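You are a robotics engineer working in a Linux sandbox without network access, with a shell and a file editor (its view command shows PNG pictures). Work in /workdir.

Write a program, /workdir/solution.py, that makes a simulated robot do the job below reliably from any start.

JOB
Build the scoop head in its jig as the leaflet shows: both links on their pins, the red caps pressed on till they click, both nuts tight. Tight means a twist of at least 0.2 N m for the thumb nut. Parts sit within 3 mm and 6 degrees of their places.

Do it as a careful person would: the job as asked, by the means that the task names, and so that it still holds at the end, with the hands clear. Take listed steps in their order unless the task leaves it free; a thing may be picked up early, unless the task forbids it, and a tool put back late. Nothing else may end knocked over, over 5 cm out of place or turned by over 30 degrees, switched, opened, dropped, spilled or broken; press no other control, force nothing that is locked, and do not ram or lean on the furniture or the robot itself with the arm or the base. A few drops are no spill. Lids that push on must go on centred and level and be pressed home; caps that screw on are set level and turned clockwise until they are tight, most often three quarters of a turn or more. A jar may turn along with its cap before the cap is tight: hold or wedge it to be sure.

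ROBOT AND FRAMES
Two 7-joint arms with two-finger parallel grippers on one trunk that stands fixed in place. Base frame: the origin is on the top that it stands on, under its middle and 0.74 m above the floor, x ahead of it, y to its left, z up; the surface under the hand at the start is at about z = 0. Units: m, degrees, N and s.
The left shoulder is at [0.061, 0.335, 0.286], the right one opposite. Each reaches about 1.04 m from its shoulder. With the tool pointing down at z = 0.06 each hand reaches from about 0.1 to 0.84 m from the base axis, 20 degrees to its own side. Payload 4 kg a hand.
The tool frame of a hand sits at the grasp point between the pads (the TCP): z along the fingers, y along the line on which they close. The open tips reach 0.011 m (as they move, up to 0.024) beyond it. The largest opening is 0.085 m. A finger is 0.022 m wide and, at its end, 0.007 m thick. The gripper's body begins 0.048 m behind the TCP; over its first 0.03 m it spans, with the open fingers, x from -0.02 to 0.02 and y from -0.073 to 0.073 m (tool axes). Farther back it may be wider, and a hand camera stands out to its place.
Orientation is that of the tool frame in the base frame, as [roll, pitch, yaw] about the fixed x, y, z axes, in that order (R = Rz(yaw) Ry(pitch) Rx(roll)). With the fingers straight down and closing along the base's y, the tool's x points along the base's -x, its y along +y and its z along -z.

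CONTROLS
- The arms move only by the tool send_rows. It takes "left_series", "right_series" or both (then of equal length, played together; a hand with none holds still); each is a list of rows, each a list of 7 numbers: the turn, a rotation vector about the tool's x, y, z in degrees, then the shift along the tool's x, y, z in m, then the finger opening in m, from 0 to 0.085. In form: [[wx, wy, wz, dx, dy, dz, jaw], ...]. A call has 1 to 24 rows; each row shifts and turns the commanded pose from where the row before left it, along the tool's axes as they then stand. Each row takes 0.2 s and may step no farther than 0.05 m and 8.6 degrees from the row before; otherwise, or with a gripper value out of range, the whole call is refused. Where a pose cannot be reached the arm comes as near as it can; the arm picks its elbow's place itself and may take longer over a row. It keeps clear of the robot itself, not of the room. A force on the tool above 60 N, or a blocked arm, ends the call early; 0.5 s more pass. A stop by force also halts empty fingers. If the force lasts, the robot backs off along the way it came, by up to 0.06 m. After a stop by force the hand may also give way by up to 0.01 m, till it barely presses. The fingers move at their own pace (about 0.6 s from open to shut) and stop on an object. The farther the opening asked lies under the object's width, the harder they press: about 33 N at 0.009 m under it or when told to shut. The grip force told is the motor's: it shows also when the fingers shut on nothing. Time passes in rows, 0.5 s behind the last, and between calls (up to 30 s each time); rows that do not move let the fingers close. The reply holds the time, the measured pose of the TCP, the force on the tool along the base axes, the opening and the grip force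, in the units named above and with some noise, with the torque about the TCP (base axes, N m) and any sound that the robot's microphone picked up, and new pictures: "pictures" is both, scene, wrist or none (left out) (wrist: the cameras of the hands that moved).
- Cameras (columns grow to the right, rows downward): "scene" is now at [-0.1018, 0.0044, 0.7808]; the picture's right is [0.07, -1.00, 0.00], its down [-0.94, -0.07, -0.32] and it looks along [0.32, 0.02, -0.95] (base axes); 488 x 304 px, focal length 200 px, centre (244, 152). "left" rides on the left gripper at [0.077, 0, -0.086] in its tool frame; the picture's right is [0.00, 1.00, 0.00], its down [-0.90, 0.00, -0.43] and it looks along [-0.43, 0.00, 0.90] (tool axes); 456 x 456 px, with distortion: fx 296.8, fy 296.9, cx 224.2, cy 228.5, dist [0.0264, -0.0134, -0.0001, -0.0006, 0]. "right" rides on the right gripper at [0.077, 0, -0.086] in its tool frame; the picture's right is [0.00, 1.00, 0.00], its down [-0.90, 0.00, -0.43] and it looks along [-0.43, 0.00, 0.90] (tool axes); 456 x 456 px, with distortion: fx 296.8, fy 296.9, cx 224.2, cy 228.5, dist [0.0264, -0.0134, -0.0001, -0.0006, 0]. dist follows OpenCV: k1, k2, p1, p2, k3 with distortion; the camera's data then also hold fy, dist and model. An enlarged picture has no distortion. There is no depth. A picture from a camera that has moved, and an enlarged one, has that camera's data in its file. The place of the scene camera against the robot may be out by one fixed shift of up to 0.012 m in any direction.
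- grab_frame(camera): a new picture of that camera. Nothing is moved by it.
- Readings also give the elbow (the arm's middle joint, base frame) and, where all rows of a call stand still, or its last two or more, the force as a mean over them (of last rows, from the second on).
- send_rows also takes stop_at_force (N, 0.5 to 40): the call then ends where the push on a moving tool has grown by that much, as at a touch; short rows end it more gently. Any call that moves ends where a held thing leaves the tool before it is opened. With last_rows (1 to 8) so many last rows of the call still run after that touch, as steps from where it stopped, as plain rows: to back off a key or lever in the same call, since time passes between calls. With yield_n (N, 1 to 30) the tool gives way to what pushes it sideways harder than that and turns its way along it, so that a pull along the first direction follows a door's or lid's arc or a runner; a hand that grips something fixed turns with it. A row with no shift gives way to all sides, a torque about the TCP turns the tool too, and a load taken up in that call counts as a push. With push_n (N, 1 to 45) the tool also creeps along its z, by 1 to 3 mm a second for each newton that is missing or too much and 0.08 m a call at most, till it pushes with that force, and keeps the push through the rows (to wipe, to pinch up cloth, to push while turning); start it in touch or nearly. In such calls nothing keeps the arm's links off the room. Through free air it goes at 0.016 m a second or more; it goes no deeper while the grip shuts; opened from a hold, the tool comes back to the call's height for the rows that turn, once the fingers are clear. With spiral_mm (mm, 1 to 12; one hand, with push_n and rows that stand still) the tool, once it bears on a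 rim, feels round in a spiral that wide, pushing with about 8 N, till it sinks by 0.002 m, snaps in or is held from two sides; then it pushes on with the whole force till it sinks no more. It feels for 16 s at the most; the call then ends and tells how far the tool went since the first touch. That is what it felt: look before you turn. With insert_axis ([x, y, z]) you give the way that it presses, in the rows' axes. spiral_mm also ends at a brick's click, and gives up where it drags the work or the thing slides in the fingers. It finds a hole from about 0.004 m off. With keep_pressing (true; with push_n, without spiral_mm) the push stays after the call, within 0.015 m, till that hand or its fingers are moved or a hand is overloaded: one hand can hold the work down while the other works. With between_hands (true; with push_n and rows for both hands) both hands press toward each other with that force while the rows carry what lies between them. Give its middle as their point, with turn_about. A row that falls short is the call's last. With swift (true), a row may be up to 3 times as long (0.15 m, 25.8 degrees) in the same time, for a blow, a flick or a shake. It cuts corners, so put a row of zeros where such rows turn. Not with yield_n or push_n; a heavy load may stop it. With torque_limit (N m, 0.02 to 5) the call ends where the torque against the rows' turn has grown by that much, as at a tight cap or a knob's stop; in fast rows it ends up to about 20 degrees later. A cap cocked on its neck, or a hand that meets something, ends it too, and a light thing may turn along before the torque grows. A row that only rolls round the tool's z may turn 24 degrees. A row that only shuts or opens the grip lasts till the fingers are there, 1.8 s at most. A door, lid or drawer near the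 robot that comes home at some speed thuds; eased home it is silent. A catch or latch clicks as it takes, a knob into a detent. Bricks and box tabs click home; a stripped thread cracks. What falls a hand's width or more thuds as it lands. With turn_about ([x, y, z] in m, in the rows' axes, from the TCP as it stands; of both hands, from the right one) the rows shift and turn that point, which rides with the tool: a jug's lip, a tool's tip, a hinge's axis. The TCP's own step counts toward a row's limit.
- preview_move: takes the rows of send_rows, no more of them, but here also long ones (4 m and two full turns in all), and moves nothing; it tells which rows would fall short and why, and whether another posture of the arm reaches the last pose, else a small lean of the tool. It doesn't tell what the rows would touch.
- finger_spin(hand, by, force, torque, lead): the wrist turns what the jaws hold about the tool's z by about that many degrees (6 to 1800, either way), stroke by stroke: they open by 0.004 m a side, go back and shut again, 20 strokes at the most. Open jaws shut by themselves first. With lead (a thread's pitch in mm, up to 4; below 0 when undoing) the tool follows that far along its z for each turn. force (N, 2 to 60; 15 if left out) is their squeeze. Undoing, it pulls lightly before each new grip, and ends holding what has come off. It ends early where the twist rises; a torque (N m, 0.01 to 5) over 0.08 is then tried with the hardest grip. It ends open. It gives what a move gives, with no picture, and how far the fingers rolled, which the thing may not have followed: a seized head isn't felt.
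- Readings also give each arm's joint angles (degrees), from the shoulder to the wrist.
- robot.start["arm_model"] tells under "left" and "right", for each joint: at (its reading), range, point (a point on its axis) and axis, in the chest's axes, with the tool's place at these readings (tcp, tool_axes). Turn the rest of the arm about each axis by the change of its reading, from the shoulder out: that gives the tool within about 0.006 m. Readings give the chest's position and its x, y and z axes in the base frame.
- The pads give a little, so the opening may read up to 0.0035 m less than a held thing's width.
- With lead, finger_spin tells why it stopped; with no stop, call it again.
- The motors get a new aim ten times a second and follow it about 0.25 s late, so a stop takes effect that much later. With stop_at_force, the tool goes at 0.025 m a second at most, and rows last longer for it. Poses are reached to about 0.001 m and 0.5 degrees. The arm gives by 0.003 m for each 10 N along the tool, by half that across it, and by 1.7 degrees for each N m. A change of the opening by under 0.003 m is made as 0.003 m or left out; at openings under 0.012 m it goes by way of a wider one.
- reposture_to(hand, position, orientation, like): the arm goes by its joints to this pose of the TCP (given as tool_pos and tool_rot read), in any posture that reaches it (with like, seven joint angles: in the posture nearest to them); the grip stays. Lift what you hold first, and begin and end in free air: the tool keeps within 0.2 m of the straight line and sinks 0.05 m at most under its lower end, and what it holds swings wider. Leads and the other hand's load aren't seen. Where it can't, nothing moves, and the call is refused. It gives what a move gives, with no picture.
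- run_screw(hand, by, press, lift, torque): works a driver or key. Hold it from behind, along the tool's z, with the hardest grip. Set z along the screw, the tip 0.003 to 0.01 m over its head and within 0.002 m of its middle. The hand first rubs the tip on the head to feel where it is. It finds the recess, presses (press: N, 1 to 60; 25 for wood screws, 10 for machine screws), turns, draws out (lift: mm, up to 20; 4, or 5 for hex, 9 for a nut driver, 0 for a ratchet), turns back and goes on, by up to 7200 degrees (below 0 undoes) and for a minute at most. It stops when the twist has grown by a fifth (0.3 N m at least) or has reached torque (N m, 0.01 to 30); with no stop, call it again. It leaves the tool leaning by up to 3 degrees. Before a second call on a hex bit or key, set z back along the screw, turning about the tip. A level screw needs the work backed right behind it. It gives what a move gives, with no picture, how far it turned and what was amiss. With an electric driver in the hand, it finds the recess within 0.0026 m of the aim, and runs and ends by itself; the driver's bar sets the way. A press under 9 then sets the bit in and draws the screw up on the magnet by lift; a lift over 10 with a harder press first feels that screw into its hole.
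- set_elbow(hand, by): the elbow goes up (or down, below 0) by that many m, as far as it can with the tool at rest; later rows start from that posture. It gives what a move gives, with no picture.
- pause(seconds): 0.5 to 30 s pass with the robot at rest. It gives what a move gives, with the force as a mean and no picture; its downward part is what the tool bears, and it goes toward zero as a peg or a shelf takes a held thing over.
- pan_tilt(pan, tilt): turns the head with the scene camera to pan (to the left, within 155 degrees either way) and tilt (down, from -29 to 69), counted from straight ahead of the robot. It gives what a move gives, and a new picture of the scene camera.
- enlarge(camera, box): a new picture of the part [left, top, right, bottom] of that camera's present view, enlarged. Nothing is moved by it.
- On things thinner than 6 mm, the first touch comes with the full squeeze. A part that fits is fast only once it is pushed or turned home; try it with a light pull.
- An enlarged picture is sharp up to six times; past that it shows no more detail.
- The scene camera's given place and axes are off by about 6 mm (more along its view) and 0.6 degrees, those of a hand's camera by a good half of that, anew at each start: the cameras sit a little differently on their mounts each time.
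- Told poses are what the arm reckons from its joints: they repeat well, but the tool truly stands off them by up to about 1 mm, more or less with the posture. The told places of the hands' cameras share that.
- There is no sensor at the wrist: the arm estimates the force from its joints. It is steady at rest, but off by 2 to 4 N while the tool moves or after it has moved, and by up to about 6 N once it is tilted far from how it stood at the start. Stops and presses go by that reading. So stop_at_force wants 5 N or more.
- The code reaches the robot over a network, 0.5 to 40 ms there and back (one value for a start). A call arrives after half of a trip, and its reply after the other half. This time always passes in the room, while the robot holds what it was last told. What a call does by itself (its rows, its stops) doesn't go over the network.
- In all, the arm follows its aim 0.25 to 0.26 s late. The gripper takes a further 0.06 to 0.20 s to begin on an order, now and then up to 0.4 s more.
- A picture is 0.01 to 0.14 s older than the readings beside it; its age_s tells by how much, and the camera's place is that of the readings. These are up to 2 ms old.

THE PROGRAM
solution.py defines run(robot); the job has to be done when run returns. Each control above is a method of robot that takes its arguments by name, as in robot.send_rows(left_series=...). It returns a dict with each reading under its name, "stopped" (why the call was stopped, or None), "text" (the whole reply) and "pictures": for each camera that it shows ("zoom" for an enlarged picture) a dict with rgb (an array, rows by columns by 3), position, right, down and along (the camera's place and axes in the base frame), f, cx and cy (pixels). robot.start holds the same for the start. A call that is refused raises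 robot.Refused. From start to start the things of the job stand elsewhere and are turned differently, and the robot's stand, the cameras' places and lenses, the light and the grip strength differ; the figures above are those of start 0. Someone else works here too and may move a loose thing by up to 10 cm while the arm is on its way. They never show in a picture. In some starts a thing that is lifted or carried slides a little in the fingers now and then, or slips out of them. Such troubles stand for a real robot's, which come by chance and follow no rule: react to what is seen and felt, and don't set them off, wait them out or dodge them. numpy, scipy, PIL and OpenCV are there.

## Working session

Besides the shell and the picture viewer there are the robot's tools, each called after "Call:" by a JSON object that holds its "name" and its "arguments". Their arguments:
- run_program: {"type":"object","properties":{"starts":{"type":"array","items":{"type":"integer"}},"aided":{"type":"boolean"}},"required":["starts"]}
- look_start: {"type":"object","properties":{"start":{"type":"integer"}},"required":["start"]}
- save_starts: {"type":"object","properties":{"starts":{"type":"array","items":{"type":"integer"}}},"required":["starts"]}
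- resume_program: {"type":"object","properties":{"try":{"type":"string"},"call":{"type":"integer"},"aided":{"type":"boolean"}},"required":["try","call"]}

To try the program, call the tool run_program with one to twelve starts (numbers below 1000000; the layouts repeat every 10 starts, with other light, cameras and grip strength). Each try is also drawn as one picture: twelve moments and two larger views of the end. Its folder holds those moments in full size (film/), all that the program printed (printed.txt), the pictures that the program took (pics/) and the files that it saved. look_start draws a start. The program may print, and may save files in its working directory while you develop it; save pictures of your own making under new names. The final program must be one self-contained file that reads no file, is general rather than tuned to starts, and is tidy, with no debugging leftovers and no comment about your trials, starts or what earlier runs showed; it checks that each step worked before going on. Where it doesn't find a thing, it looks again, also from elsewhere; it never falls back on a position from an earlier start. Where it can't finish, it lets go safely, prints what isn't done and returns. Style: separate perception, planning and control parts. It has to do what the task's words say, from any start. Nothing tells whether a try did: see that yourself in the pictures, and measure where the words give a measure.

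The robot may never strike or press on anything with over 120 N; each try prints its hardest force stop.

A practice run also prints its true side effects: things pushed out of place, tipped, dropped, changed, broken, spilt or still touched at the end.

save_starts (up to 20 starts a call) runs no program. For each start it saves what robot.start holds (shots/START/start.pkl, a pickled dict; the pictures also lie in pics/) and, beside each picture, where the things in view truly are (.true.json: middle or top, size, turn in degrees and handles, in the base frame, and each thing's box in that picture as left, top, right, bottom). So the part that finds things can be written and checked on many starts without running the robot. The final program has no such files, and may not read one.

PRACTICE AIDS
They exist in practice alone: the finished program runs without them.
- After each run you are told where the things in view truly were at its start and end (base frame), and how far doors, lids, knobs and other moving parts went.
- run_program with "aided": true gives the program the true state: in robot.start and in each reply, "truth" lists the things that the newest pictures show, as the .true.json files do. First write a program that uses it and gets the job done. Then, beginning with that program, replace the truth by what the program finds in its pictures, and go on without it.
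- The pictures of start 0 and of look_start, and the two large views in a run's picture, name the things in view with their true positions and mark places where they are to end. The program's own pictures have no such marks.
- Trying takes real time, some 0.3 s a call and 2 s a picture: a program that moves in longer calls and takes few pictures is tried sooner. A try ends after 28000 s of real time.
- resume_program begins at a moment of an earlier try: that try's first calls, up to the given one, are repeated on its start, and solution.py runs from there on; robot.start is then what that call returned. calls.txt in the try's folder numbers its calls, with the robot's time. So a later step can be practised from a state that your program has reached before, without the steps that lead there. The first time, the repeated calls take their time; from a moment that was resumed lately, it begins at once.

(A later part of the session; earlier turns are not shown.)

```bash
cd /workdir; cat src/30_perception.py
```

```text
# =============================================================================
# Perception
# =============================================================================

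TABLE_TINT = np.array([0.71, 0.87, 1.0], np.float32)


def table_colour(rgb):
    """The colour of the blue table top, which serves as the camera's white balance."""
    pixels = rgb[::4, ::4].reshape(-1, 3).astype(np.float32) + 1
    pixels = pixels[pixels[:, 2] > 0.6 * np.median(pixels[:, 2])]
    blueness = np.log(pixels[:, 2] / pixels[:, 0])
    return np.median(pixels[abs(blueness - np.percentile(blueness, 93)) < 0.1], axis=0)


def colour_flags(rgb, table):
    """For each pixel, the colours that it may be, as bits."""
    image = cv2.GaussianBlur(rgb.astype(np.float32), (0, 0), 0.7) * (TABLE_TINT / table)
    r, g, b = cv2.split(image + np.float32(0.01))
    most, least = np.maximum(np.maximum(r, g), b), np.minimum(np.minimum(r, g), b)
    bluish = (b > 1.19 * r) & (b < 1.85 * r) & (b > 1.03 * g) & (g > 1.05 * r)

    def spread(values):
        small = cv2.resize(values.astype(np.float32), (32, 32), interpolation=cv2.INTER_AREA)
        return cv2.resize(cv2.GaussianBlur(small, (0, 0), 2), rgb.shape[1::-1])

    sample = bluish & (b > 0.4)
    level = most * (spread(sample) + 0.02) / (spread(sample * b) + 0.02)
    warmth, hue = (r - b) / r, (g - b) / np.maximum(r - b, 1e-3)
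    neutral = most - least < 0.17 * most + 0.01
    blue, green = bluish & (level > 0.42), (g > 1.2 * np.maximum(r, b)) & (level > 0.15)
    lit = level > 0.13
    tests = {
        BLUE: blue, NOT_BLUE: ~blue, GREEN: green, NOT_GREEN: ~green,
        NEUTRAL: neutral, PALE: neutral & (level > 0.75),
        DARK: (level < 0.42) & (most - least < 0.13) | neutral & (level < 0.66),
        RED: lit & (g < 0.6 * r) & (warmth > 0.4) & (hue < 0.17),
        ORANGE: lit & (warmth > 0.5) & (hue >= 0.17) & (hue < 0.47),
        YELLOW: lit & (hue < 1.2) & (warmth > 0.36) & (hue > np.maximum(0.5, 0.86 - 0.45 * warmth)),
        WOOD: (level > 0.3) & (warmth > 0.22) & (warmth < 0.68) & (hue > 0.4) & (hue < 0.72),
    }
    flags = np.zeros(rgb.shape[:2], np.uint16)
    for flag, test in tests.items():
        flags |= test * np.uint16(flag)
    return flags


class View:
    """A picture without distortion, the camera's pose and the robot's parts in front of it."""

    def __init__(self, rgb, pose, focal, centre, table, robot_balls):
        self.rgb, self.pose, self.focal, self.centre = rgb, pose, focal, np.asarray(centre, float)
        self.table, self.size = table, np.array(rgb.shape[1::-1])
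        self.robot_balls = robot_balls[carry(inv(pose), robot_balls[:, :3])[:, 2] > 0]
        self.robot_balls = self.robot_balls[np.linalg.norm(self.robot_balls[:, :3] - self.eye, axis=1)
                                            > self.robot_balls[:, 3] + 1]

    @property
    def eye(self):
        return self.pose[:3, 3]

    def project(self, points):
        seen = (points - self.eye) @ self.pose[:3, :3]
        return self.centre + self.focal * seen[..., :2] / np.maximum(seen[..., 2:], 1.0)

    def ground(self, pixels, z=0.0):
        """Where the rays through these pixels meet the level z."""
        rays = at_height((np.atleast_2d(pixels) - self.centre) / self.focal, 1) @ self.pose[:3, :3].T
        return self.eye + rays * (z - self.eye[2]) / np.minimum(rays[:, 2:], -1e-3)

    def scale(self, point):
        """Pixels for each millimetre at that point."""
        return self.focal / max(1.0, (point - self.eye) @ self.pose[:3, 2])

    def contains(self, pixels, border=0):
        return ((pixels >= border) & (pixels <= self.size - 1 - border)).all(-1)

    @cached_property
    def flags(self):
        flags = colour_flags(self.rgb, self.table)
        ring = circle(0, 0, 1, 10)
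        for *middle, radius in self.robot_balls:
            ray = middle - self.eye
            distance = np.linalg.norm(ray)
            if ray @ self.pose[:3, 2] > max(1.2 * radius, 0.3 * distance):
                across = np.linalg.svd(ray[None])[2][1:]
                self._block(flags, middle + ring @ across * radius / math.sqrt(1 - (radius / distance) ** 2))
        return flags

    def _block(self, flags, points):
        pixels = np.clip(self.project(points), -2e4, 2e4)
        cv2.fillConvexPoly(flags, cv2.convexHull(np.round(pixels).astype(np.int32)), BLOCKED)

    def blank_out(self, thing, margin):
        """Leaves a known thing out of the search for others."""
        outward = np.sign(thing.shape.corners - thing.shape.centre)
        points = carry(thing.pose, thing.shape.corners + margin * outward)
        points = points[(points - self.eye) @ self.pose[:3, 2] > 5]
        if len(points) > 2:
            self._block(self.flags, points)

    def flags_at(self, points):
        pixels = self.project(points)
        u, v = np.moveaxis(np.clip(np.round(pixels), 0, self.size - 1).astype(int), -1, 0)
        return np.where(self.contains(pixels), self.flags[v, u], BLOCKED)

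    def blobs(self, paint, z):
        """The middle, at height z, and the area of each patch of a colour."""
        mask = (self.flags & paint > 0).astype(np.uint8)
        _, _, stats, middles = cv2.connectedComponentsWithStats(mask)
        big = np.flatnonzero(stats[1:, cv2.CC_STAT_AREA] >= 10) + 1
        return [(point, area / self.scale(point) ** 2) for point, area
                in zip(self.ground(middles[big], z), stats[big, cv2.CC_STAT_AREA])]


# ---- finding things by their colours ----------------------------------------

def colour_scores(view, shape, poses):
    """How well the shape's colours agree with the picture at each pose, from 0 to 1."""
    points = shape.marks @ poses[:, :3, :3].transpose(0, 2, 1) + poses[:, None, :3, 3]
    flags = view.flags_at(points)
    return np.where(flags == BLOCKED, 0.5, flags & shape.mark_paints > 0).mean(1)


def search_colours(view, shape, anchor, span, rest=np.eye(4)):
    """The pose, resting like `rest` with the anchor near that point, whose colours agree best."""
    offset = carry(rest, shape.anchor)[:2]
    upright = lean_of(rest) < 1
    period = shape.symmetry if upright else 360
    step, turn_step = shape.grain, min(20.0, math.degrees(1.5 * shape.grain / shape.radius))

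    def best_of(middle, reach, step, yaws):
        ticks = np.arange(-round(reach / step), round(reach / step) + 1) * step
        places = middle + np.array(list(itertools.product(ticks, ticks)))
        found = []
        for yaw in yaws:
            poses = np.tile(turn(2, yaw) @ shift(*-offset) @ rest, (len(places), 1, 1))
            poses[:, :2, 3] += places
            scores = colour_scores(view, shape, poses)
            place = places[scores >= scores.max() - 1e-9].mean(0)
            found.append((scores.max(), yaw, place))
        return max(found, key=lambda item: item[0])

    _, yaw, place = best_of(anchor[:2], span, step, np.arange(0, period or 1, turn_step))
    guesses = [yaw, yaw + 180] if period == 360 else [yaw]
    nudges = np.array([0, -1, 1, -2, 2, -3, 3] if period else [0]) * turn_step / 3
    _, yaw, place = max((best_of(place, step * 4 / 3, step / 3, guess + nudges) for guess in guesses),
                        key=lambda item: item[0])
    return flat(*place, 0, yaw) @ shift(*-offset) @ rest


def colour_match(view, thing):
    """The share of a thing that is in view, and how surely that share shows it."""
    shape = thing.shape
    flags = view.flags_at(carry(thing.pose, shape.marks))
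    seen = flags != BLOCKED
    if not seen.any():
        return 0.0, 0.0
    inside = (flags & shape.mark_paints > 0)[seen].mean()
    hull = cv2.convexHull(carry(thing.pose, shape.corners)[:, :2].astype(np.float32))[:, 0]
    outward = hull - hull.mean(0)
    outward *= (3 + shape.grain) / np.hypot(*outward.T)[:, None]
    around = at_height(hull + outward, thing.centre[2])
    around = np.r_[around, (around + np.roll(around, 1, 0)) / 2]
    flags = view.flags_at(around[~thing.solids.grown(2).hide(view.eye, around)])
    spill = (flags & CLUES[shape][0] > 0).mean() if len(flags) else 0.0
    return float(seen.mean()), float(inside - max(0.0, spill - 0.25))


# ---- measuring things by their edges ----------------------------------------

@dataclass
class Fit:
    pose: np.ndarray
    information: np.ndarray     # what the pictures alone tell of a step in the thing's frame
    support: float              # the share of the expected edges that were found


def firmness(*spreads):
    """The information matrix of a pose known to within these shifts and turns."""
    return np.diag(1.0 / np.square(spreads))


def seek_edges(view, pixels, normals, reach):
    """For each pixel the offset along its normal of the likeliest edge, and its contrast."""
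    step = max(0.5, reach / 10)
    ticks = np.arange(-round(reach / step) - 2, round(reach / step) + 3) * step
    low = np.clip(pixels.min(0) - 2 * reach - 6, 0, view.size - 2).astype(int)
    high = np.clip(pixels.max(0) + 2 * reach + 6, 0, view.size).astype(int)
    image = np.sqrt(view.rgb[low[1]:high[1], low[0]:high[0]].astype(np.float32) + 8) * 16
    image = cv2.GaussianBlur(image, (0, 0), max(0.7, 0.9 * step))
    tangents = normals[:, ::-1] * (-1, 1)
    profiles = 0
    for aside in (-3 * step, 0, 3 * step):
        spots = ((pixels - low + aside * tangents)[:, None] + ticks[:, None] * normals[:, None]).astype(np.float32)
        profiles += cv2.remap(image, spots, None, cv2.INTER_CUBIC, borderMode=cv2.BORDER_REPLICATE) / 3
    slopes = np.linalg.norm(profiles[:, 2:] - profiles[:, :-2], axis=2)
    before, here, after = slopes[:, :-2], slopes[:, 1:-1], slopes[:, 2:]
    merit = ((here >= before) & (here > after)) * here * np.exp(-0.5 * (ticks[2:-2] / (0.6 * reach)) ** 2)
    best = np.arange(len(pixels)), merit.argmax(1)
    bend = np.minimum(before[best] - 2 * here[best] + after[best], -1e-6)
    offsets = ticks[2:-2][best[1]] + step * np.clip(0.5 * (before[best] - after[best]) / bend, -1, 1)
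    return offsets, here[best] * (merit[best] > 0)


def match_edges(view, shape, pose, reach, others):
    """Pairs the shape's visible edge samples with edges of the picture."""
    eye = carry(inv(pose), view.eye)
    edges = shape.edges_from(eye)
    edges = edges[~shape.solids.grown(-0.15).hide(eye, edges[:, :3])]
    points = carry(pose, edges[:, :3])
    pixels = view.project(points)
    scale = view.scale(carry(pose, shape.centre))
    along = (view.project(points + 0.1 * edges[:, 3:6] @ pose[:3, :3].T) - pixels) / 0.1
    length = np.hypot(*along.T)
    keep = view.contains(pixels, 4) & (length > 0.2 * scale)
    keep[keep] = ~(others.hide(view.eye, points[keep]) | balls_hide(view.robot_balls, view.eye, points[keep]))
    if keep.sum() < 6:
        return None
    normals = along[keep][:, ::-1] * (-1, 1) / length[keep, None]
    window = max(1.5, reach * scale)
    offsets, contrast = seek_edges(view, pixels[keep], normals, window)
    weights = edges[keep, 6] * np.minimum(length[keep] / scale, 1)
    trust = np.clip((contrast - 2) / 8, 0, 1)
    return dict(view=view, points=edges[keep, :3], normals=normals, weights=weights, trust=trust, scale=scale,
                targets=pixels[keep] + offsets[:, None] * normals, window=window)


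def edge_errors(match, pose):
    """The pixel errors of matched edges, and how they change with a step in the thing's frame."""
    view, normals = match["view"], match["normals"]
    relative = inv(view.pose) @ pose
    seen = carry(relative, match["points"])
    flat_seen = seen[:, :2] / seen[:, 2:]
    errors = ((view.centre + view.focal * flat_seen - match["targets"]) * normals).sum(1)
    pull = (np.c_[normals, -(normals * flat_seen).sum(1)] * view.focal / seen[:, 2:]) @ relative[:3, :3]
    return errors, np.c_[pull, np.radians(np.cross(match["points"], pull))]


def fit_edges(views, shape, guess, prior, reach, others=Solids()):
    """Refines a pose on the edges in some pictures. The guess may be off by `reach`."""
    pose, information, support = guess, np.zeros((6, 6)), 0.0
    others = others.grown(0.3)
    for window in (reach, reach / 2, max(reach / 4, 0.6), 0.6):
        matches = [match for view in views if (match := match_edges(view, shape, pose, window, others))]
        if not matches:
            return Fit(guess, np.zeros((6, 6)), 0.0)
        for _ in range(4):
            information, gradient, found, expected = np.zeros((6, 6)), np.zeros(6), 0.0, 0.0
            for match in matches:
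                errors, slopes = edge_errors(match, pose)
                noise = math.hypot(0.4, shape.roughness * match["scale"])
                agreement = match["trust"] / (1 + (errors / max(noise, match["window"] / 4)) ** 2)
                weights = match["weights"] * agreement / noise ** 2 * min(1.0, 30 / match["weights"].sum())
                information += slopes.T @ (slopes * weights[:, None])
                gradient += slopes.T @ (errors * weights)
                found += match["weights"] @ ((abs(errors) < 2 * noise) & (match["trust"] > 0.15))
                expected += match["weights"].sum()
            pose = pose @ from_step(-np.linalg.solve(information + prior,
                                                     gradient + prior @ to_step(inv(guess) @ pose)))
            support = found / expected
    return Fit(pose, information, support)


# ---- the table and what stands on it ----------------------------------------

@dataclass
class Table:
    pose: np.ndarray
    half: np.ndarray

    def inset(self, points):
        """How far inside the edge of the top the points are."""
        return (self.half - abs(carry(inv(self.pose), points)[..., :2])).min(-1)

    def grid(self, spacing):
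        xs, ys = (np.arange(spacing / 2 - half, half, spacing) for half in self.half)
        return carry(self.pose, at_height(np.array(list(itertools.product(xs, ys))), 0))


def find_table(view):
    mask = cv2.morphologyEx((view.flags & BLUE > 0).astype(np.uint8), cv2.MORPH_OPEN, np.ones((9, 9)))
    outlines = cv2.findContours(mask, cv2.RETR_EXTERNAL, cv2.CHAIN_APPROX_SIMPLE)[0]
    largest = max(map(cv2.contourArea, outlines))
    pixels = np.concatenate([line[:, 0] for line in outlines if cv2.contourArea(line) > 0.04 * largest])
    hull = cv2.approxPolyDP(cv2.convexHull(pixels), 4, True)[:, 0]
    corners = view.ground(hull)[:, :2]
    sides = np.roll(corners, -1, 0) - corners
    weights = (sides ** 2).sum(1) * view.contains((hull + np.roll(hull, -1, 0)) / 2, 10)
    angles = np.degrees(np.arctan2(sides[:, 1], sides[:, 0]))
    offsets = wrap(4 * (angles - angles[:, None])) / 4
    votes = weights * (abs(offsets) < 3)
    best = votes.sum(1).argmax()
    axes = turn(2, angles[best] + np.average(offsets[best], weights=votes[best]))
    low, high = (pick(corners @ axes[:2, :2], axis=0) for pick in (np.min, np.max))
    return Table(axes @ shift(*(low + high) / 2), (high - low) / 2)


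def find_leaflet(view, table):
    places = table.grid(20)
    places = places[table.inset(places) > 70]
    best_score, best = 0.0, None
    for yaw in range(0, 360, 4):
        poses = np.tile(turn(2, yaw), (len(places), 1, 1))
        poses[:, :3, 3] = places
        feet = places[:, None] + carry(poses[0], LEAFLET.corners * (1, 1, 0)) - places[0]
        facing = (view.eye - places) @ poses[0, :3, 1] < 0
        poses = poses[(table.inset(feet).min(1) > -40) & facing]
        if len(poses):
            scores = colour_scores(view, LEAFLET, poses)
            if scores.max() > best_score:
                best_score, best = scores.max(), poses[scores.argmax()]
    if best_score < 0.7:
        return None
    return Thing(LEAFLET, fit_edges([view], LEAFLET, best, firmness(20, 20, 3, 0.3, 0.3, 4), 20).pose)


# The colour that gives each kind of thing away, and the range of its patch's area.
CLUES = {JIG: (WOOD, 1500, 30000), BOARD: (WOOD, 4000, 30000), COVER: (GREEN, 1200, 12000),
         JAWS[1]: (YELLOW, 200, 1100), JAWS[-1]: (YELLOW, 200, 1100), SLIDER: (PALE, 700, 7000),
         LINK: (ORANGE, 120, 2200), CAP: (RED, 50, 500), BUSH: (YELLOW, 25, 400), NUT: (DARK, 250, 1500)}


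def either_way(shape, pose):
    """The cover's outline does not tell which way round it lies."""
    return [pose, pose @ shift(*shape.centre) @ turn(2, 180) @ shift(*-shape.centre)] if shape is COVER else [pose]


def best_fit(views, shape, guesses, prior, reach, others=Solids()):
    return max((fit_edges(views, shape, guess, prior, reach, others) for guess in guesses),
               key=lambda fit: fit.support)


def resting_level(view, shape, point):
    """How high a part lies, going by the colours round it: the table, a board or the cover."""
    flags = view.flags_at(point + at_height(circle(0, 0, min(shape.radius + 4, 24), 24), 0))
    if (flags & (WOOD | GREEN) > 0).sum() <= 0.6 * (flags & BLUE > 0).sum():
        return 0.0
    return 15.0 if shape is LINK else 8.0


def identify(view, shape, point, rest):
    """The thing that lies like `rest` where the picture shows that point, and how sure that is; or None."""
    point = view.ground(view.project(point), carry(rest, shape.anchor)[2])[0]
    pose = search_colours(view, shape, point, 0.4 * shape.radius, rest)
    share, sureness = colour_match(view, Thing(shape, pose))
    if share < 0.3 or sureness < 0.6:
        return None
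    prior = firmness(5, 5, 1.5, 0.5, 0.5, 3 if shape.symmetry else 0.1)
    fit = best_fit([view], shape, either_way(shape, pose), prior, shape.grain)
    share, sureness = colour_match(view, Thing(shape, fit.pose))
    least_share, least_support = (0.45, 0.56) if shape in (NUT, SLIDER) else (0.3, 0.35)
    if share < least_share or sureness < 0.7 or fit.support < least_support:
        return None
    return Thing(shape, fit.pose), sureness + fit.support + 0.2 * share


def find_things(view, shapes, table):
    """The things of these kinds that a picture shows, with how sure each is."""
    found = []
    for shape in shapes:
        paint, least, most = CLUES[shape]
        for point, area in view.blobs(paint, shape.anchor[2]):
            if least < area < most and table.inset(point) > -20:
                level = 0.0 if shape in (JIG, BOARD, COVER) else resting_level(view, shape, point)
                finding = identify(view, shape, point, shift(z=level))
                if not finding and not shape.symmetry:
                    finding = identify(view, shape, point, raised(tipped(shape, turn(1, 90)), level))
                found += [finding] if finding else []
    kept = []
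    for thing, sureness in sorted(found, key=lambda item: -item[1] - item[0].shape.radius / 400):
        if not any(overlap(thing, other) for other, _ in kept):
            kept.append((thing, sureness))
    return kept


def alike(a, b):
    """Whether two findings are the same thing."""
    return a.shape is b.shape and math.dist(a.centre, b.centre) < 14 + a.shape.radius / 2


def overlap(a, b):
    """Whether two findings claim the same place. Small parts may lie on flat ones."""
    small, large = sorted((a, b), key=lambda thing: thing.shape.radius)
    if large.shape in (BOARD, COVER) and small.shape is not large.shape:
        return False
    return large.solids.distance([small.centre])[0] < 3


class Scene:
    """What is known of the table: the loose things on it and the parts already in the jig."""

    def __init__(self, view):
        self.table = find_table(view)
        self.leaflet = find_leaflet(view, self.table)
        self.jig = None
        self.loose = []
        self.decoys = []        # what looked like a part from afar, but is none
        self.fitted = {}        # by step, with poses in the jig's frame
        self.cells = self.table.grid(20)
        self.seen, self.bare = np.zeros((2, len(self.cells)), bool)

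    def assembly(self):
        if self.jig is None:
            return []
        return [self.jig] + [Thing(part.shape, self.jig.pose @ part.pose) for part in self.fitted.values()]

    def of_kind(self, shape):
        return [thing for thing in self.loose if thing.shape is shape]

    def nearest(self, shape, point, within):
        near = [thing for thing in self.of_kind(shape) if math.dist(thing.centre, point) < within]
        return min(near, key=lambda thing: math.dist(thing.centre, point), default=None)

    def correct(self, offset):
        """Shifts all that is known, once it is clear how far off the head camera is."""
        for thing in filter(None, [self.table, self.leaflet, *self.loose, *self.decoys]):
            thing.pose = shift(*offset) @ thing.pose
        self.cells += offset

    def riders(self, part):
        """The loose parts that lie on this one."""
        return [thing for thing in self.loose if part.shape.symmetry and not thing.shape.symmetry
                and part.solids.distance([(*thing.centre[:2], part.centre[2])])[0] < 4]

    def update(self, view):
        """Replaces what was known of the part of the table that the picture shows."""
        if self.leaflet:
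            view.blank_out(self.leaflet, 10)
        if self.jig is None:
            self.jig = next((jig for jig, _ in find_things(view, [JIG], self.table)), None)
        for thing in self.assembly():
            view.blank_out(thing, 3)
        placed = [part.shape for part in self.fitted.values()]
        wanted = [BOARD] + [shape for shape, count in PARTS_LIST.items() if placed.count(shape) < count]
        found = [thing for thing, _ in find_things(view, wanted, self.table)
                 if not any(alike(thing, decoy) for decoy in self.decoys)]
        screens = solids_of(thing for thing in found if thing.shape.height > 20).grown(-1)

        def still_believed(old):
            if old.shape not in wanted or any(alike(new, old) or overlap(new, old) for new in found):
                return False
            points = np.r_[carry(old.pose, old.shape.marks), old.centre + at_height(circle(0, 0, 22, 12), 0)]
            return ((view.flags_at(points) == BLOCKED) | screens.hide(view.eye, points)).mean() > 0.05

        self.loose = [thing for thing in self.loose if still_believed(thing)] + found
        flags = view.flags_at(self.cells[:, None] + at_height(circle(0, 0, 9, 6), 0))
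        shown = (flags != BLOCKED).all(1) & ~screens.hide(view.eye, self.cells)
        self.bare[shown] = (flags[shown] & BLUE > 0).all(1)
        self.seen |= shown & (view.flags_at(self.cells[:, None] + at_height(circle(0, 0, 22, 6), 10)) != BLOCKED).all(1)

    def sight_jig(self, view, guesses):
        """Fits the jig in a picture from a camera that may sit some way off its place."""
        guesses = guesses + [search_colours(view, JIG, carry(self.jig.pose, JIG.anchor), 40)]
        guesses += [self.jig.pose @ shift(x) for x in (0, -12, 12)]
        return best_fit([view], JIG, guesses, firmness(8, 8, 8, 1, 1, 3), 8, solids_of(self.assembly()[1:]))

    def measure_loose(self, views, part):
        """Refits a loose part in some close views. Returns whether it is there."""
        others = solids_of([thing for thing in self.loose if thing is not part and thing.shape is not BOARD
                            and not alike(thing, part)] + self.assembly()).grown(-1)
        fit = fit_loose(views, part, others)
        if fit.support > 0.6:
            part.pose = fit.pose
        return fit.support > 0.6

    def measure_jig(self, views, others=Solids()):
        """Refits the jig. Returns whether it was found about where it was."""
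        others += solids_of(self.assembly()[1:] + [thing for thing in self.loose if thing.shape.height > 30])
        fit = fit_edges(views, JIG, self.jig.pose, firmness(1.5, 1.5, 0.35, 0.05, 0.05, 0.3), 2.5, others)
        if fit.support > 0.4:
            self.jig.pose = fit.pose
        return fit.support > 0.4

    def measure_fitted(self, views, name, prior, others=Solids()):
        """Fits a part in the jig; the result is in the jig's frame."""
        part = self.fitted[name]
        others += solids_of([self.jig] + [Thing(other.shape, self.jig.pose @ other.pose)
                                          for other in self.fitted.values() if other is not part]).grown(-0.5)
        fit = fit_edges(views, part.shape, self.jig.pose @ part.pose, prior, 3, others)
        return Fit(inv(self.jig.pose) @ fit.pose, fit.information, fit.support)

    def measure_linkage(self, views, others=Solids()):
        """Refits the parts that can still move in the jig: the jaws turn and the slider slides."""
        for name, part in self.fitted.items():
            if part.shape is SLIDER or part.shape in JAWS.values():
                slide, play, swing = (2, 0.3, 0.3) if part.shape is SLIDER else (0.1, 0.1, 1.5)
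                fit = self.measure_fitted(views, name, firmness(slide, play, 0.1, 0.03, 0.03, swing), others)
                if fit.support > 0.5:
                    part.pose = fit.pose


def fit_loose(views, part, others):
    """Fits a part that lies flat on the table or on something low, or else leans or has toppled."""
    shape, view = part.shape, views[0]

    def in_line(pose):
        """The pose, moved until the first view shows it where it shows the part."""
        centre = carry(pose, shape.centre)
        return shift(*view.ground(view.project(part.centre), centre[2])[0] - centre) @ pose

    levels = [part.pose[2, 3]] if part.centre[2] - shape.centre[2] > 20 else (0, 8, 15)[:2 + (shape is LINK)]
    spin = 3 if shape.symmetry else 0.1
    fit = best_fit(views, shape, [in_line(pose) for level in levels
                                  for pose in either_way(shape, flat(z=level, yaw=yaw_of(part.pose)))],
                   firmness(3, 3, 0.8, 0.05, 0.05, spin), 3, others)
    if fit.support > 0.86:
        return fit
    guesses = [part.pose, fit.pose]
    if not shape.symmetry:
        turns = [turn(2, yaw) @ turn(1, tilt) for tilt in (25, 55, 90, 120) for yaw in range(0, 360, 30)]
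        guesses += [in_line(raised(tipped(shape, rotation), 2)) for rotation in turns + [turn(1, 180)]]
    prior = firmness(3, 3, 3, 12, 12, spin)
    fits = sorted((fit_edges(views, shape, guess, prior, 3, others) for guess in guesses), key=lambda fit: -fit.support)
    askew = max((fit_edges(views, shape, fit.pose, prior, 1.5, others) for fit in fits[:6]),
                key=lambda fit: fit.support - lean_of(fit.pose) / 2000)
    return askew if askew.support > fit.support + 0.08 else fit


def calibrate(mount, jig_pose, sightings):
    """Finds how the camera sits on the hand, and where the jig is; None if the sightings disagree.

    Each sighting is the tool's pose and a fit of the jig that was made with the old mount.
    """
    def errors(x):
        jig = jig_pose @ from_step(x[6:])
        steps = [x[:6] / (3, 3, 3, 0.4, 0.4, 0.4), [jig[2, 3] / 0.5, jig[2, 0] / 0.002, jig[2, 1] / 0.002]]
        steps += [whiten @ to_step(inv(jig) @ tool @ mount @ from_step(x[:6]) @ seen) for tool, seen, whiten in terms]
        return np.concatenate(steps)

    wobble = np.linalg.inv(firmness(0.2, 0.2, 0.2, 0.05, 0.05, 0.05))
    terms = [(tool, inv(tool @ mount) @ fit.pose,
              np.linalg.cholesky(np.linalg.inv(np.linalg.inv(fit.information) + wobble)).T)
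             for tool, fit in sightings]
    x = least_squares(errors, np.zeros(12), loss="soft_l1", f_scale=2.0).x
    mount, jig_pose = mount @ from_step(x[:6]), jig_pose @ from_step(x[6:])
    misses = [np.linalg.norm((inv(jig_pose) @ tool @ mount @ seen)[:3, 3]) for tool, seen, _ in terms]
    return (mount, jig_pose) if np.median(misses) < 1.5 else None
```

```bash
cd /workdir; cat src/40_kinematics.py src/50_planning.py
```

```text
# =============================================================================
# Planning
# =============================================================================

DOWN = turn(0, 180)     # the tool pointing down, its camera toward +x


class ArmModel:
    """An arm's joints and outline, good to about a centimetre."""

    def __init__(self, name, shoulder):
        self.name, self.shoulder = name, np.asarray(shoulder, float)
        self.sign = 1 if name == "right" else -1
        foot = self.shoulder * (1, 1, 0)
        self.column = np.r_[beads(foot, foot + (0, 0, 200), 47, 8), beads(foot - (30, 0, 0), foot - (30, 0, -80), 36),
                            [(*self.shoulder, 70)]]

    def frames(self, joints):
        """The elbow's place and the tool's pose."""
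        q, s = joints, self.sign
        elbow = shift(*self.shoulder) @ turn(2, s * q[0]) @ turn(1, q[1]) @ shift(z=UPPER_ARM)
        wrist = elbow @ turn(2, -s * q[2]) @ turn(1, q[3]) @ shift(z=FOREARM)
        tool = wrist @ turn(2, -s * q[4]) @ turn(1, q[5]) @ turn(2, 180 - s * q[6]) @ shift(z=WRIST_TO_TCP)
        return elbow[:3, 3], tool

    def posture(self, tool):
        """The joint angles, with the elbow on top, that give this pose; None beyond the arm's length."""
        x, y, z = tool[:3, 3] - WRIST_TO_TCP * tool[:3, 2] - self.shoulder
        span = math.sqrt(x * x + y * y + z * z)
        if not 130 < span < UPPER_ARM + FOREARM:
            return None
        azimuth = math.degrees(math.atan2(y, x))
        lift = math.acos((UPPER_ARM ** 2 + span ** 2 - FOREARM ** 2) / (2 * UPPER_ARM * span))
        upper = math.degrees(math.atan2(math.hypot(x, y), z) - lift)
        bend = math.degrees(math.acos((span ** 2 - UPPER_ARM ** 2 - FOREARM ** 2) / (2 * UPPER_ARM * FOREARM)))
        w = turn(1, -upper - bend) @ turn(2, -azimuth) @ tool @ turn(2, 180)
        wrist = np.degrees([math.atan2(w[1, 2], w[0, 2]), math.acos(np.clip(w[2, 2], -1, 1)),
                            math.atan2(w[2, 1], -w[2, 0])])
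        s = self.sign
        return np.array([s * azimuth, upper, 0.0, bend, -s * wrist[0], wrist[1], -s * wrist[2]])

    def slack(self, tool):
        """By how many degrees the joint nearest its end could still turn."""
        q = self.posture(tool)
        if q is None:
            return -180.0
        return float(min(170 - abs(q[0]), q[1] + 25, q[3] - 14, 145 - q[3] + 3, 170 - abs(q[4]),
                         q[5] - 8, 117 - q[5], 178 - abs(q[6])))

    def limb_balls(self, tool, elbow=None):
        """The upper arm and the forearm."""
        if elbow is None:
            elbow = self.frames(self.posture(tool))[0]
        wrist = tool[:3, 3] - WRIST_TO_TCP * tool[:3, 2]
        return np.r_[beads(self.shoulder, elbow, 56, 9)[1:], [(*elbow, 68)], beads(elbow, wrist, 52, 7)]

    def body(self, tool, hand, elbow=None):
        """The limbs and the hand, given as balls in the tool frame."""
        return np.r_[self.limb_balls(tool, elbow), carry_balls(tool, hand)]

    def to_polar(self, tool):
        """The wrist's bearing and radius, the TCP's height, the tool's lean (two values) and spin."""
        x, y, _ = tool[:3, 3] - WRIST_TO_TCP * tool[:3, 2] - self.shoulder
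        bearing = math.degrees(math.atan2(y, x))
        local = turn(2, -bearing) @ tool @ DOWN
        axis = np.array([-local[1, 2], local[0, 2]])
        lean = axis / max(np.hypot(*axis), 1e-9) * lean_of(local)
        spin = yaw_of(from_step([0, 0, 0, *-lean, 0]) @ local)
        return np.array([bearing, math.hypot(x, y), tool[2, 3], *lean, spin])

    def from_polar(self, polar):
        bearing, radius, height, *lean, spin = polar
        tool = (shift(*self.shoulder) @ turn(2, bearing) @ shift(radius) @ from_step([0, 0, 0, *lean, 0])
                @ turn(2, spin) @ DOWN @ shift(z=WRIST_TO_TCP))
        tool[2, 3] = height
        return tool


def hand_balls(opening):
    return np.r_[finger_balls(opening), PALM]
SAFE_LEVEL = 112.0      # above the jig and all loose things
WIDE_MARGIN, NARROW_MARGIN = 16.0, 5.0


class Room:
    """What one arm has to keep clear of, and by what margin."""

    def __init__(self, arm, scene, other_arm, margin, leave_out=()):
        self.arm, self.table, self.margin = arm, scene.table, margin
        self.balls = np.r_[MAST + (0, 0, 0, 0.6 * margin), HEAD, other_arm + (0, 0, 0, margin)]
        self.column = arm.column + (0, 0, 0, 0.7 * margin)
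        self.tall = Solids()
        if scene.leaflet:
            behind = carry(inv(scene.table.pose), carry(scene.leaflet.pose, (0, 1000, 0)))
            side = abs(behind[:2]).argmax()
            facing = turn(2, 90 * side + (0 if behind[side] > 0 else 180))
            wall = Solids.prism(rectangle(scene.table.half[side] + 5, 3000, -3000, 3000), -1000, 3000)
            self.tall = scene.leaflet.solids.grown(margin) + wall.moved(scene.table.pose @ facing)
        self.low = solids_of([thing for thing in scene.loose if thing not in leave_out] + scene.assembly())

    def clearance(self, tool, hand, elbow=None):
        """The room to spare from tall things; `hand` is the hand with its load, as balls."""
        hand = carry_balls(tool, hand)
        body = np.r_[hand, self.arm.limb_balls(tool, elbow)[2:]]
        return min(ball_gap(body, self.balls), ball_gap(hand, self.column), lowest(tool, PALM) - self.margin,
                   float((self.tall.distance(body[:, :3]) - body[:, 3]).min()),
                   float(self.table.inset(tool[:3, 3])) + 130)

    def low_clearance(self, tool, hand):
        """The distance from the jig and the loose things."""
        hand = carry_balls(tool, hand)
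        hand = hand[hand[:, 2] - hand[:, 3] < SAFE_LEVEL + 20]
        if not len(hand):
            return 50.0
        return float((self.low.distance(hand[:, :3]) - hand[:, 3]).min())

    def ease(self, tool, hand):
        """Above 0 where the arm can take this pose; the more the better."""
        slack = self.arm.slack(tool)
        return slack if slack < 0 else min(slack, self.clearance(tool, hand))


def lowest(tool, balls):
    return float((carry(tool, balls[:, :3])[:, 2] - balls[:, 3]).min())


def lifted(tool, hand, level=SAFE_LEVEL):
    """The pose, raised until the hand and its load are above that level."""
    return raised(tool, max(0.0, level - lowest(tool, hand)))


def leg_poses(arm, start, end, stride):
    """Poses from one polar place to another, no more than `stride` apart."""
    probe = [arm.from_polar(polar) for polar in np.linspace(start, end, 7)]
    steps = np.array([to_step(inv(a) @ b) for a, b in zip(probe, probe[1:])])
    length = max(np.linalg.norm(steps[:, :3], axis=1).max(), 5.5 * np.linalg.norm(steps[:, 3:], axis=1).max())
    return [arm.from_polar(polar) for polar in np.linspace(start, end, math.ceil(6 * length / stride) + 1)[1:]]


class Router:
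    """Finds clear ways through the air from one pose to another. Its stops are polar places."""

    def __init__(self, room, start, goal, hand):
        self.room, self.hand = room, hand
        self.start, self.goal = room.arm.to_polar(start), room.arm.to_polar(goal)
        self.least = min(0.0, room.ease(start, hand) - 1)
        self.least_low = min(10.0, room.low_clearance(start, hand) - 1, room.low_clearance(goal, hand) - 1)
        self.verdicts = {}

    def free(self, pose):
        return (self.room.ease(pose, self.hand) >= self.least
                and self.room.low_clearance(pose, self.hand) >= self.least_low)

    def clear(self, here, there):
        key = here.tobytes(), there.tobytes()
        if key not in self.verdicts:
            poses = leg_poses(self.room.arm, here, there, 20)[::-1]
            self.verdicts[key] = all(map(self.free, poses[::4] + poses[2::4] + poses[1::2]))
        return self.verdicts[key]

    def plain_stops(self):
        """The direct way, then ways up, round at some radius, and down."""
        a, b = self.start, self.goal
        yield [a, b]
        for height, radius, turn_first in itertools.product((0, 230, 330), (None, 275, 400, 560), (0, 1)):
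            up, over = a.copy(), b.copy()
            up[2] = over[2] = max(height, a[2], b[2])
            attitude = (over if turn_first else up)[3:]
            yield [a, up, np.r_[up[0], radius or up[1], up[2], attitude],
                   np.r_[over[0], radius or over[1], up[2], attitude], over, b]

    def winding_stops(self):
        """Ways by random places, joined up from both ends."""
        random = np.random.default_rng(0)
        ends = np.array([self.start, self.goal])
        trees = [[[end]] for end in ends]
        for _ in range(250):
            blend = ends[0] + (ends[1] - ends[0]) * np.clip(random.uniform(-0.3, 1.3, 6), 0, 1)
            spot = blend + random.normal(0, 1, 6) * (12, 70, 0, 5, 5, 35) + (0, 0, random.uniform(0, 330), 0, 0, 0)
            if random.random() < 0.4:
                spot[1], spot[3:5] = random.uniform(170, 330), 0
            if abs(spot[5]) > 178 or not self.free(self.room.arm.from_polar(spot)):
                continue
            links = [next((path for path in sorted(tree, key=lambda path: np.linalg.norm(
                (path[-1] - spot) * (6, 1, 1, 5, 5, 2)) + 100 * len(path))[:3] if self.clear(path[-1], spot)), None)
                for tree in trees]
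            if all(links):
                yield links[0] + [spot] + links[1][::-1]
                return
            for tree, link in zip(trees, links):
                tree += [link + [spot]] if link else []

    def legs(self, thorough):
        if self.free(self.room.arm.from_polar(self.goal)):
            for stops in itertools.chain(self.plain_stops(), self.winding_stops() if thorough else ()):
                legs = [(here, there) for here, there in zip(stops, stops[1:]) if abs(here - there).max() > 0.01]
                if all(self.clear(*leg) for leg in legs):
                    return legs
        return None


def find_route(room, start, goal, hand, stride=45.0, thorough=True):
    """A clear way through the air as a list of legs, each a list of poses; or None."""
    legs = Router(room, start, goal, hand).legs(thorough)
    return None if legs is None else [leg_poses(room.arm, *leg, stride) for leg in legs]


@dataclass(eq=False)
class Hold:
    """A way to hold a part."""
    pose: np.ndarray    # of the tool, in the part's frame
    width: float
    cost: float
    rest: np.ndarray    # of the part on the table, when it is let go


LEANS = [0] + [sign * lean for lean in (15, 25, 35, 45, 55, 62) for sign in (1, -1)]


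def pinch(point, yaw, lean, rise, width):
    """The tool's pose with a point between the pads, `rise` above their lowest corner."""
    tip = tip_reach(width)
    x, z = 0.0, tip - rise
    if lean:
        # The middle of the level line across the pad.
        s, c = math.sin(math.radians(abs(lean))), math.cos(math.radians(lean))
        along_tip = min(2 * PAD_HALF_WIDTH, rise / s)
        x, z = np.sign(lean) * (PAD_HALF_WIDTH - along_tip / 2), tip - (2 * rise - along_tip * s) / c / 2
    return shift(*point) @ turn(2, yaw) @ turn(1, lean) @ DOWN @ shift(-x, 0, -z)


def holds(shape, grips, leans):
    """The ways to hold a part that stands upright; the tool leans about its closing axis."""
    spots = [(grip, spot) for grip in grips for spot in grip.spots]
    for (rank, (grip, spot)), lean in itertools.product(enumerate(spots), leans):
        for yaw in grip.yaws if shape.symmetry else [0]:
            pose = pinch((*spot, grip.top - 0.4 * grip.depth), yaw, lean, 0.6 * grip.depth, grip.width)
            hand = carry_balls(pose, hand_balls(grip.width + (3 if grip is shape.grip else 8)))
            if (shape.solids.distance(hand[:, :3]) - hand[:, 3]).min() > 0:
                cost = 4 * rank + abs(lean) / 2 + 8 * (grip is not shape.grip) + 3 * (yaw and shape in JAWS.values())
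                yield Hold(pose, grip.width, cost, np.eye(4))


def righting_holds(part):
    """The ways to take a toppled part so as to stand it up, or at least to lay it on its side."""
    shape, axis, width = part.shape, part.pose[:3, 2], part.shape.grip.width
    heading = math.degrees(math.atan2(axis[1], axis[0]))
    floor = carry(part.pose, shape.corners)[:, 2].min()
    for yaw, lean, (rank, (along, depth)) in itertools.product(
            range(0, 360, 30), LEANS, enumerate([(0.76, 6), (0.6, 6), (0.76, 3), (0.5, 3)])):
        point = carry(part.pose, (0, 0, along * shape.height))
        pose = inv(part.pose) @ pinch(point, heading + yaw, lean, min(depth, point[2] - floor - 1.5), width)
        if abs(pose[2, 1]) > 0.1:
            continue
        rests = [tipped(shape, from_step([0, 0, 0, *pose[:3, 1] * tilt])) for tilt in (0, 90, -90)]
        for rest in [rest for rest in rests if lean_of(rest @ pose) > 123][:1]:
            fall = max(0.0, 0.5 - lowest(rest @ pose, finger_balls(width)))
            cost = 4 * rank + (lean ** 2 + (180 - lean_of(rest @ pose)) ** 2) / 200 + 35 * (rest is not rests[0])
            if fall < 7:
                yield Hold(pose, width, cost + fall, raised(rest, fall))


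def same_turns(shape):
    """The turns that leave a part as it was."""
    return [turn(2, yaw) for yaw in range(0, 360, shape.symmetry or 15)]


def approach_ease(room, tool, opening, load=np.empty((0, 4)), least_gap=1.0):
    """How well the hand can come straight down to this pose, or below 0."""
    hand = hand_balls(opening)
    above = lifted(tool, np.r_[hand, load])
    ease = min(room.ease(tool, hand), room.ease(above, np.r_[hand, load]))
    if ease < 0:
        return ease
    gap = min(room.low_clearance(raised(tool, by), hand) for by in (0, 8, 20, 40))
    return min(ease, 15, 5 * (gap - least_gap))


@dataclass(eq=False)
class Plan:
    """A part, the arm that takes it and how, and the pose that the part is to be given."""
    part: Thing
    arm: ArmModel
    spin: np.ndarray
    hold: Hold
    opening: float
    merit: float
    goal: np.ndarray = None
    direct: bool = True     # whether the goal is the seat, or a better place to take the part from

    @property
    def grasp(self):
        return self.part.pose @ self.spin @ self.hold.pose

    @property
    def delivery(self):
        return self.goal @ self.hold.pose


def grasps(room, part, ways):
    """The plans with which this arm can take a part where it lies, by one of these holds."""
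    for hold, spin in itertools.product(ways, [np.eye(4)] if part.toppled else same_turns(part.shape)):
        for play in (12, 6):
            ease = approach_ease(room, part.pose @ spin @ hold.pose, hold.width + play)
            if ease > 0:
                yield Plan(part, room.arm, spin, hold, hold.width + play, ease - hold.cost + play / 2)
                break


def best_turn(room, shape, place, hold, play, least_gap):
    """How well a held part can be put down there, and the pose for it; a round one may be turned."""
    load = carry_balls(inv(hold.pose), shape.balls)
    poses = [place] if shape.symmetry else [place @ spin @ hold.rest for spin in same_turns(shape)]
    eases = [approach_ease(room, pose @ hold.pose, hold.width + play, load, least_gap) for pose in poses]
    return max(((ease + 0.05 * room.arm.slack(pose @ hold.pose) * (ease > 0), pose) for ease, pose in zip(eases, poses)),
               key=lambda item: item[0])


def seatings(room, shape, seat):
    """The upright holds with which this arm can seat a part, each with the part's pose for it."""
    found = [(hold, *best_turn(room, shape, seat, hold, 1, -0.6)) for hold in holds(shape, [shape.grip], [0])]
    return [(replace(hold, cost=hold.cost - ease), goal) for hold, ease, goal in found if ease > 0]


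def direct_plans(room, part, ways):
    """The ways for this arm to take a part from above and put it straight in its seat."""
    for hold, goal in [] if part.toppled else ways:
        for plan in grasps(room, part, [hold]):
            yield replace(plan, goal=goal)


def free_poses(scene, part, near):
    """Poses on the bare table with room all round the part, the nearest to a point first."""
    shape = part.shape
    own = part.solids.distance(scene.cells + (0, 0, part.centre[2])) < 25
    taken = cKDTree(scene.cells[~(scene.bare | own & scene.seen) | (scene.table.inset(scene.cells) < 40), :2])
    things = solids_of([thing for thing in scene.loose if thing is not part] + scene.assembly())
    outline = shape.balls[::3, :3] * (1, 1, 0)
    spots = scene.cells[taken.query(scene.cells[:, :2])[0] > 38][::3]
    for spot in sorted(spots, key=lambda spot: math.dist(spot[:2], near[:2])):
        for yaw in range(0, shape.symmetry or 1, 30):
            pose = flat(*spot, yaw) @ shift(*-shape.centre[:2])
            points = carry(pose, outline)
            if taken.query(points[:, :2])[0].min() > 28 and things.distance(points + (0, 0, 4)).min() > 30:
                yield pose


def staging_plans(rooms, scene, part, handy):
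    """Ways to move a part to a place at which one of the arms can take it by one of its `handy` holds."""
    shape = part.shape
    ways = list(righting_holds(part) if part.toppled else holds(shape, [shape.grip, *shape.spare_grips], LEANS))
    options = [(room, plan) for room in rooms
               for plan in sorted(grasps(room, part, ways), key=lambda plan: -plan.merit)[:4]]
    options.sort(key=lambda option: -option[1].merit)

    def good_place(pose):
        return any(plan.merit > 18 for room, best in zip(rooms, handy)
                   for plan in grasps(room, Thing(shape, pose), [replace(hold, cost=0) for hold in best[:2]]))

    near = (2 * scene.jig.centre + part.centre) / 3
    places = list(itertools.islice(filter(good_place, free_poses(scene, part, near)), 40)) if options else []
    for room, plan in options:
        turns = (best_turn(room, shape, place, plan.hold, 8, 1) for place in places)
        for goal in itertools.islice((goal for ease, goal in turns if ease > 5), 2):
            yield replace(plan, goal=goal, direct=False)


def can_carry(room, plan):
    hand = np.r_[hand_balls(plan.hold.width), carry_balls(inv(plan.hold.pose), plan.part.shape.balls)]
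    return find_route(room, lifted(plan.grasp, hand), lifted(plan.delivery, hand), hand) is not None


# ---- where to look from, and where to wait ----------------------------------

def look_pose(mount, target, distance, attitude, slant):
    """The tool's pose from which the camera sees the target, `slant` away from along the tool."""
    ray = np.array([-math.sin(math.radians(slant)), 0, math.cos(math.radians(slant))])
    return shift(*target) @ attitude @ shift(*-(mount[:3, 3] + distance * ray))


def attitudes(yaw_step, leans):
    """Attitudes of the tool, each leaning this much toward four sides."""
    for lean, yaw in itertools.product(leans, range(0, 360, yaw_step)):
        for axis, sign in itertools.product((0, 1), (1, -1)) if lean else [(0, 1)]:
            yield turn(2, yaw) @ turn(axis, sign * lean) @ DOWN


def angle_between(a, b):
    return math.degrees(math.acos(np.clip(((a[:3, :3] * b[:3, :3]).sum() - 1) / 2, -1, 1)))


def sees(room, tool, mount, points, hand):
    """Which of the points the camera sees from there."""
    camera = tool @ mount
    seen = carry(inv(camera), points)
    inside = (abs(seen[:, :2]).max(1) < 0.68 * seen[:, 2]) & (seen[:, 2] < 480)
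    balls = np.r_[room.balls, room.column, carry_balls(tool, hand[hand[:, 2] > -80][::4] + (0, 0, 0, 4))]
    inside[inside] = ~(balls_hide(balls, camera[:3, 3], points[inside]) | room.tall.grown(4 - room.margin).hide(
        camera[:3, 3], points[inside]))
    return inside


def viewpoints(room, mount, hand, points, distance, candidates, slant=15.0):
    """Those of the candidate attitudes, as poses, from which the arm can safely look at the points."""
    for attitude in candidates:
        tool = lifted(look_pose(mount, points.mean(0), distance, attitude, slant), hand)
        if room.ease(tool, hand) > 3 and sees(room, tool, mount, points, hand).mean() > 0.8:
            yield tool


def spread_out(poses, count):
    """Some of the poses, with attitudes as unlike as can be."""
    chosen = poses[:1]
    while len(chosen) < min(count, len(poses)):
        chosen.append(max(poses, key=lambda pose: min(angle_between(pose, other) for other in chosen)
                          - 0.7 * (180 - lean_of(pose))))
    return chosen


def search_view(room, mount, hand, cells):
    """The pose from which this arm sees most of these cells, and which of them it sees."""
    best = None, np.zeros(len(cells), bool)
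    for target in cells[::max(1, len(cells) // 14)]:
        for tool in viewpoints(room, mount, hand, target[None], 330, attitudes(60, (0, 25)), 10):
            seen = sees(room, tool, mount, cells, hand)
            if seen.sum() > best[1].sum():
                best = tool, seen
    return best


def waiting_poses(room, tool, hand, sweep, jig):
    """Poses that keep this arm clear of some balls, the best for staying out of the way first."""
    arm, now = room.arm, room.arm.to_polar(tool)
    rated = []
    for bearing, (radius, height), spin in itertools.product(
            range(-160, 161, 20), ((290, 260), (290, 340), (400, 340), (210, 440)), (0, 90, -90)):
        pose = arm.from_polar([bearing, radius, height, 0, 0, spin])
        ease = room.ease(pose, hand)
        if ease > 5 and (gap := ball_gap(arm.body(pose, hand[::6] + (0, 0, 0, 10)), sweep)) > 25:
            rated.append((min(gap, 150) + min(apart(pose, jig), 520) / 3 + 3 * min(ease, 25)
                          - abs(bearing - now[0]) / 3 - abs(spin - now[5]) / 15, bearing, pose))
    rated.sort(key=lambda item: -item[0])
    return [pose for index, (_, bearing, pose) in enumerate(rated)
            if bearing not in [item[1] for item in rated[:index]]]
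```

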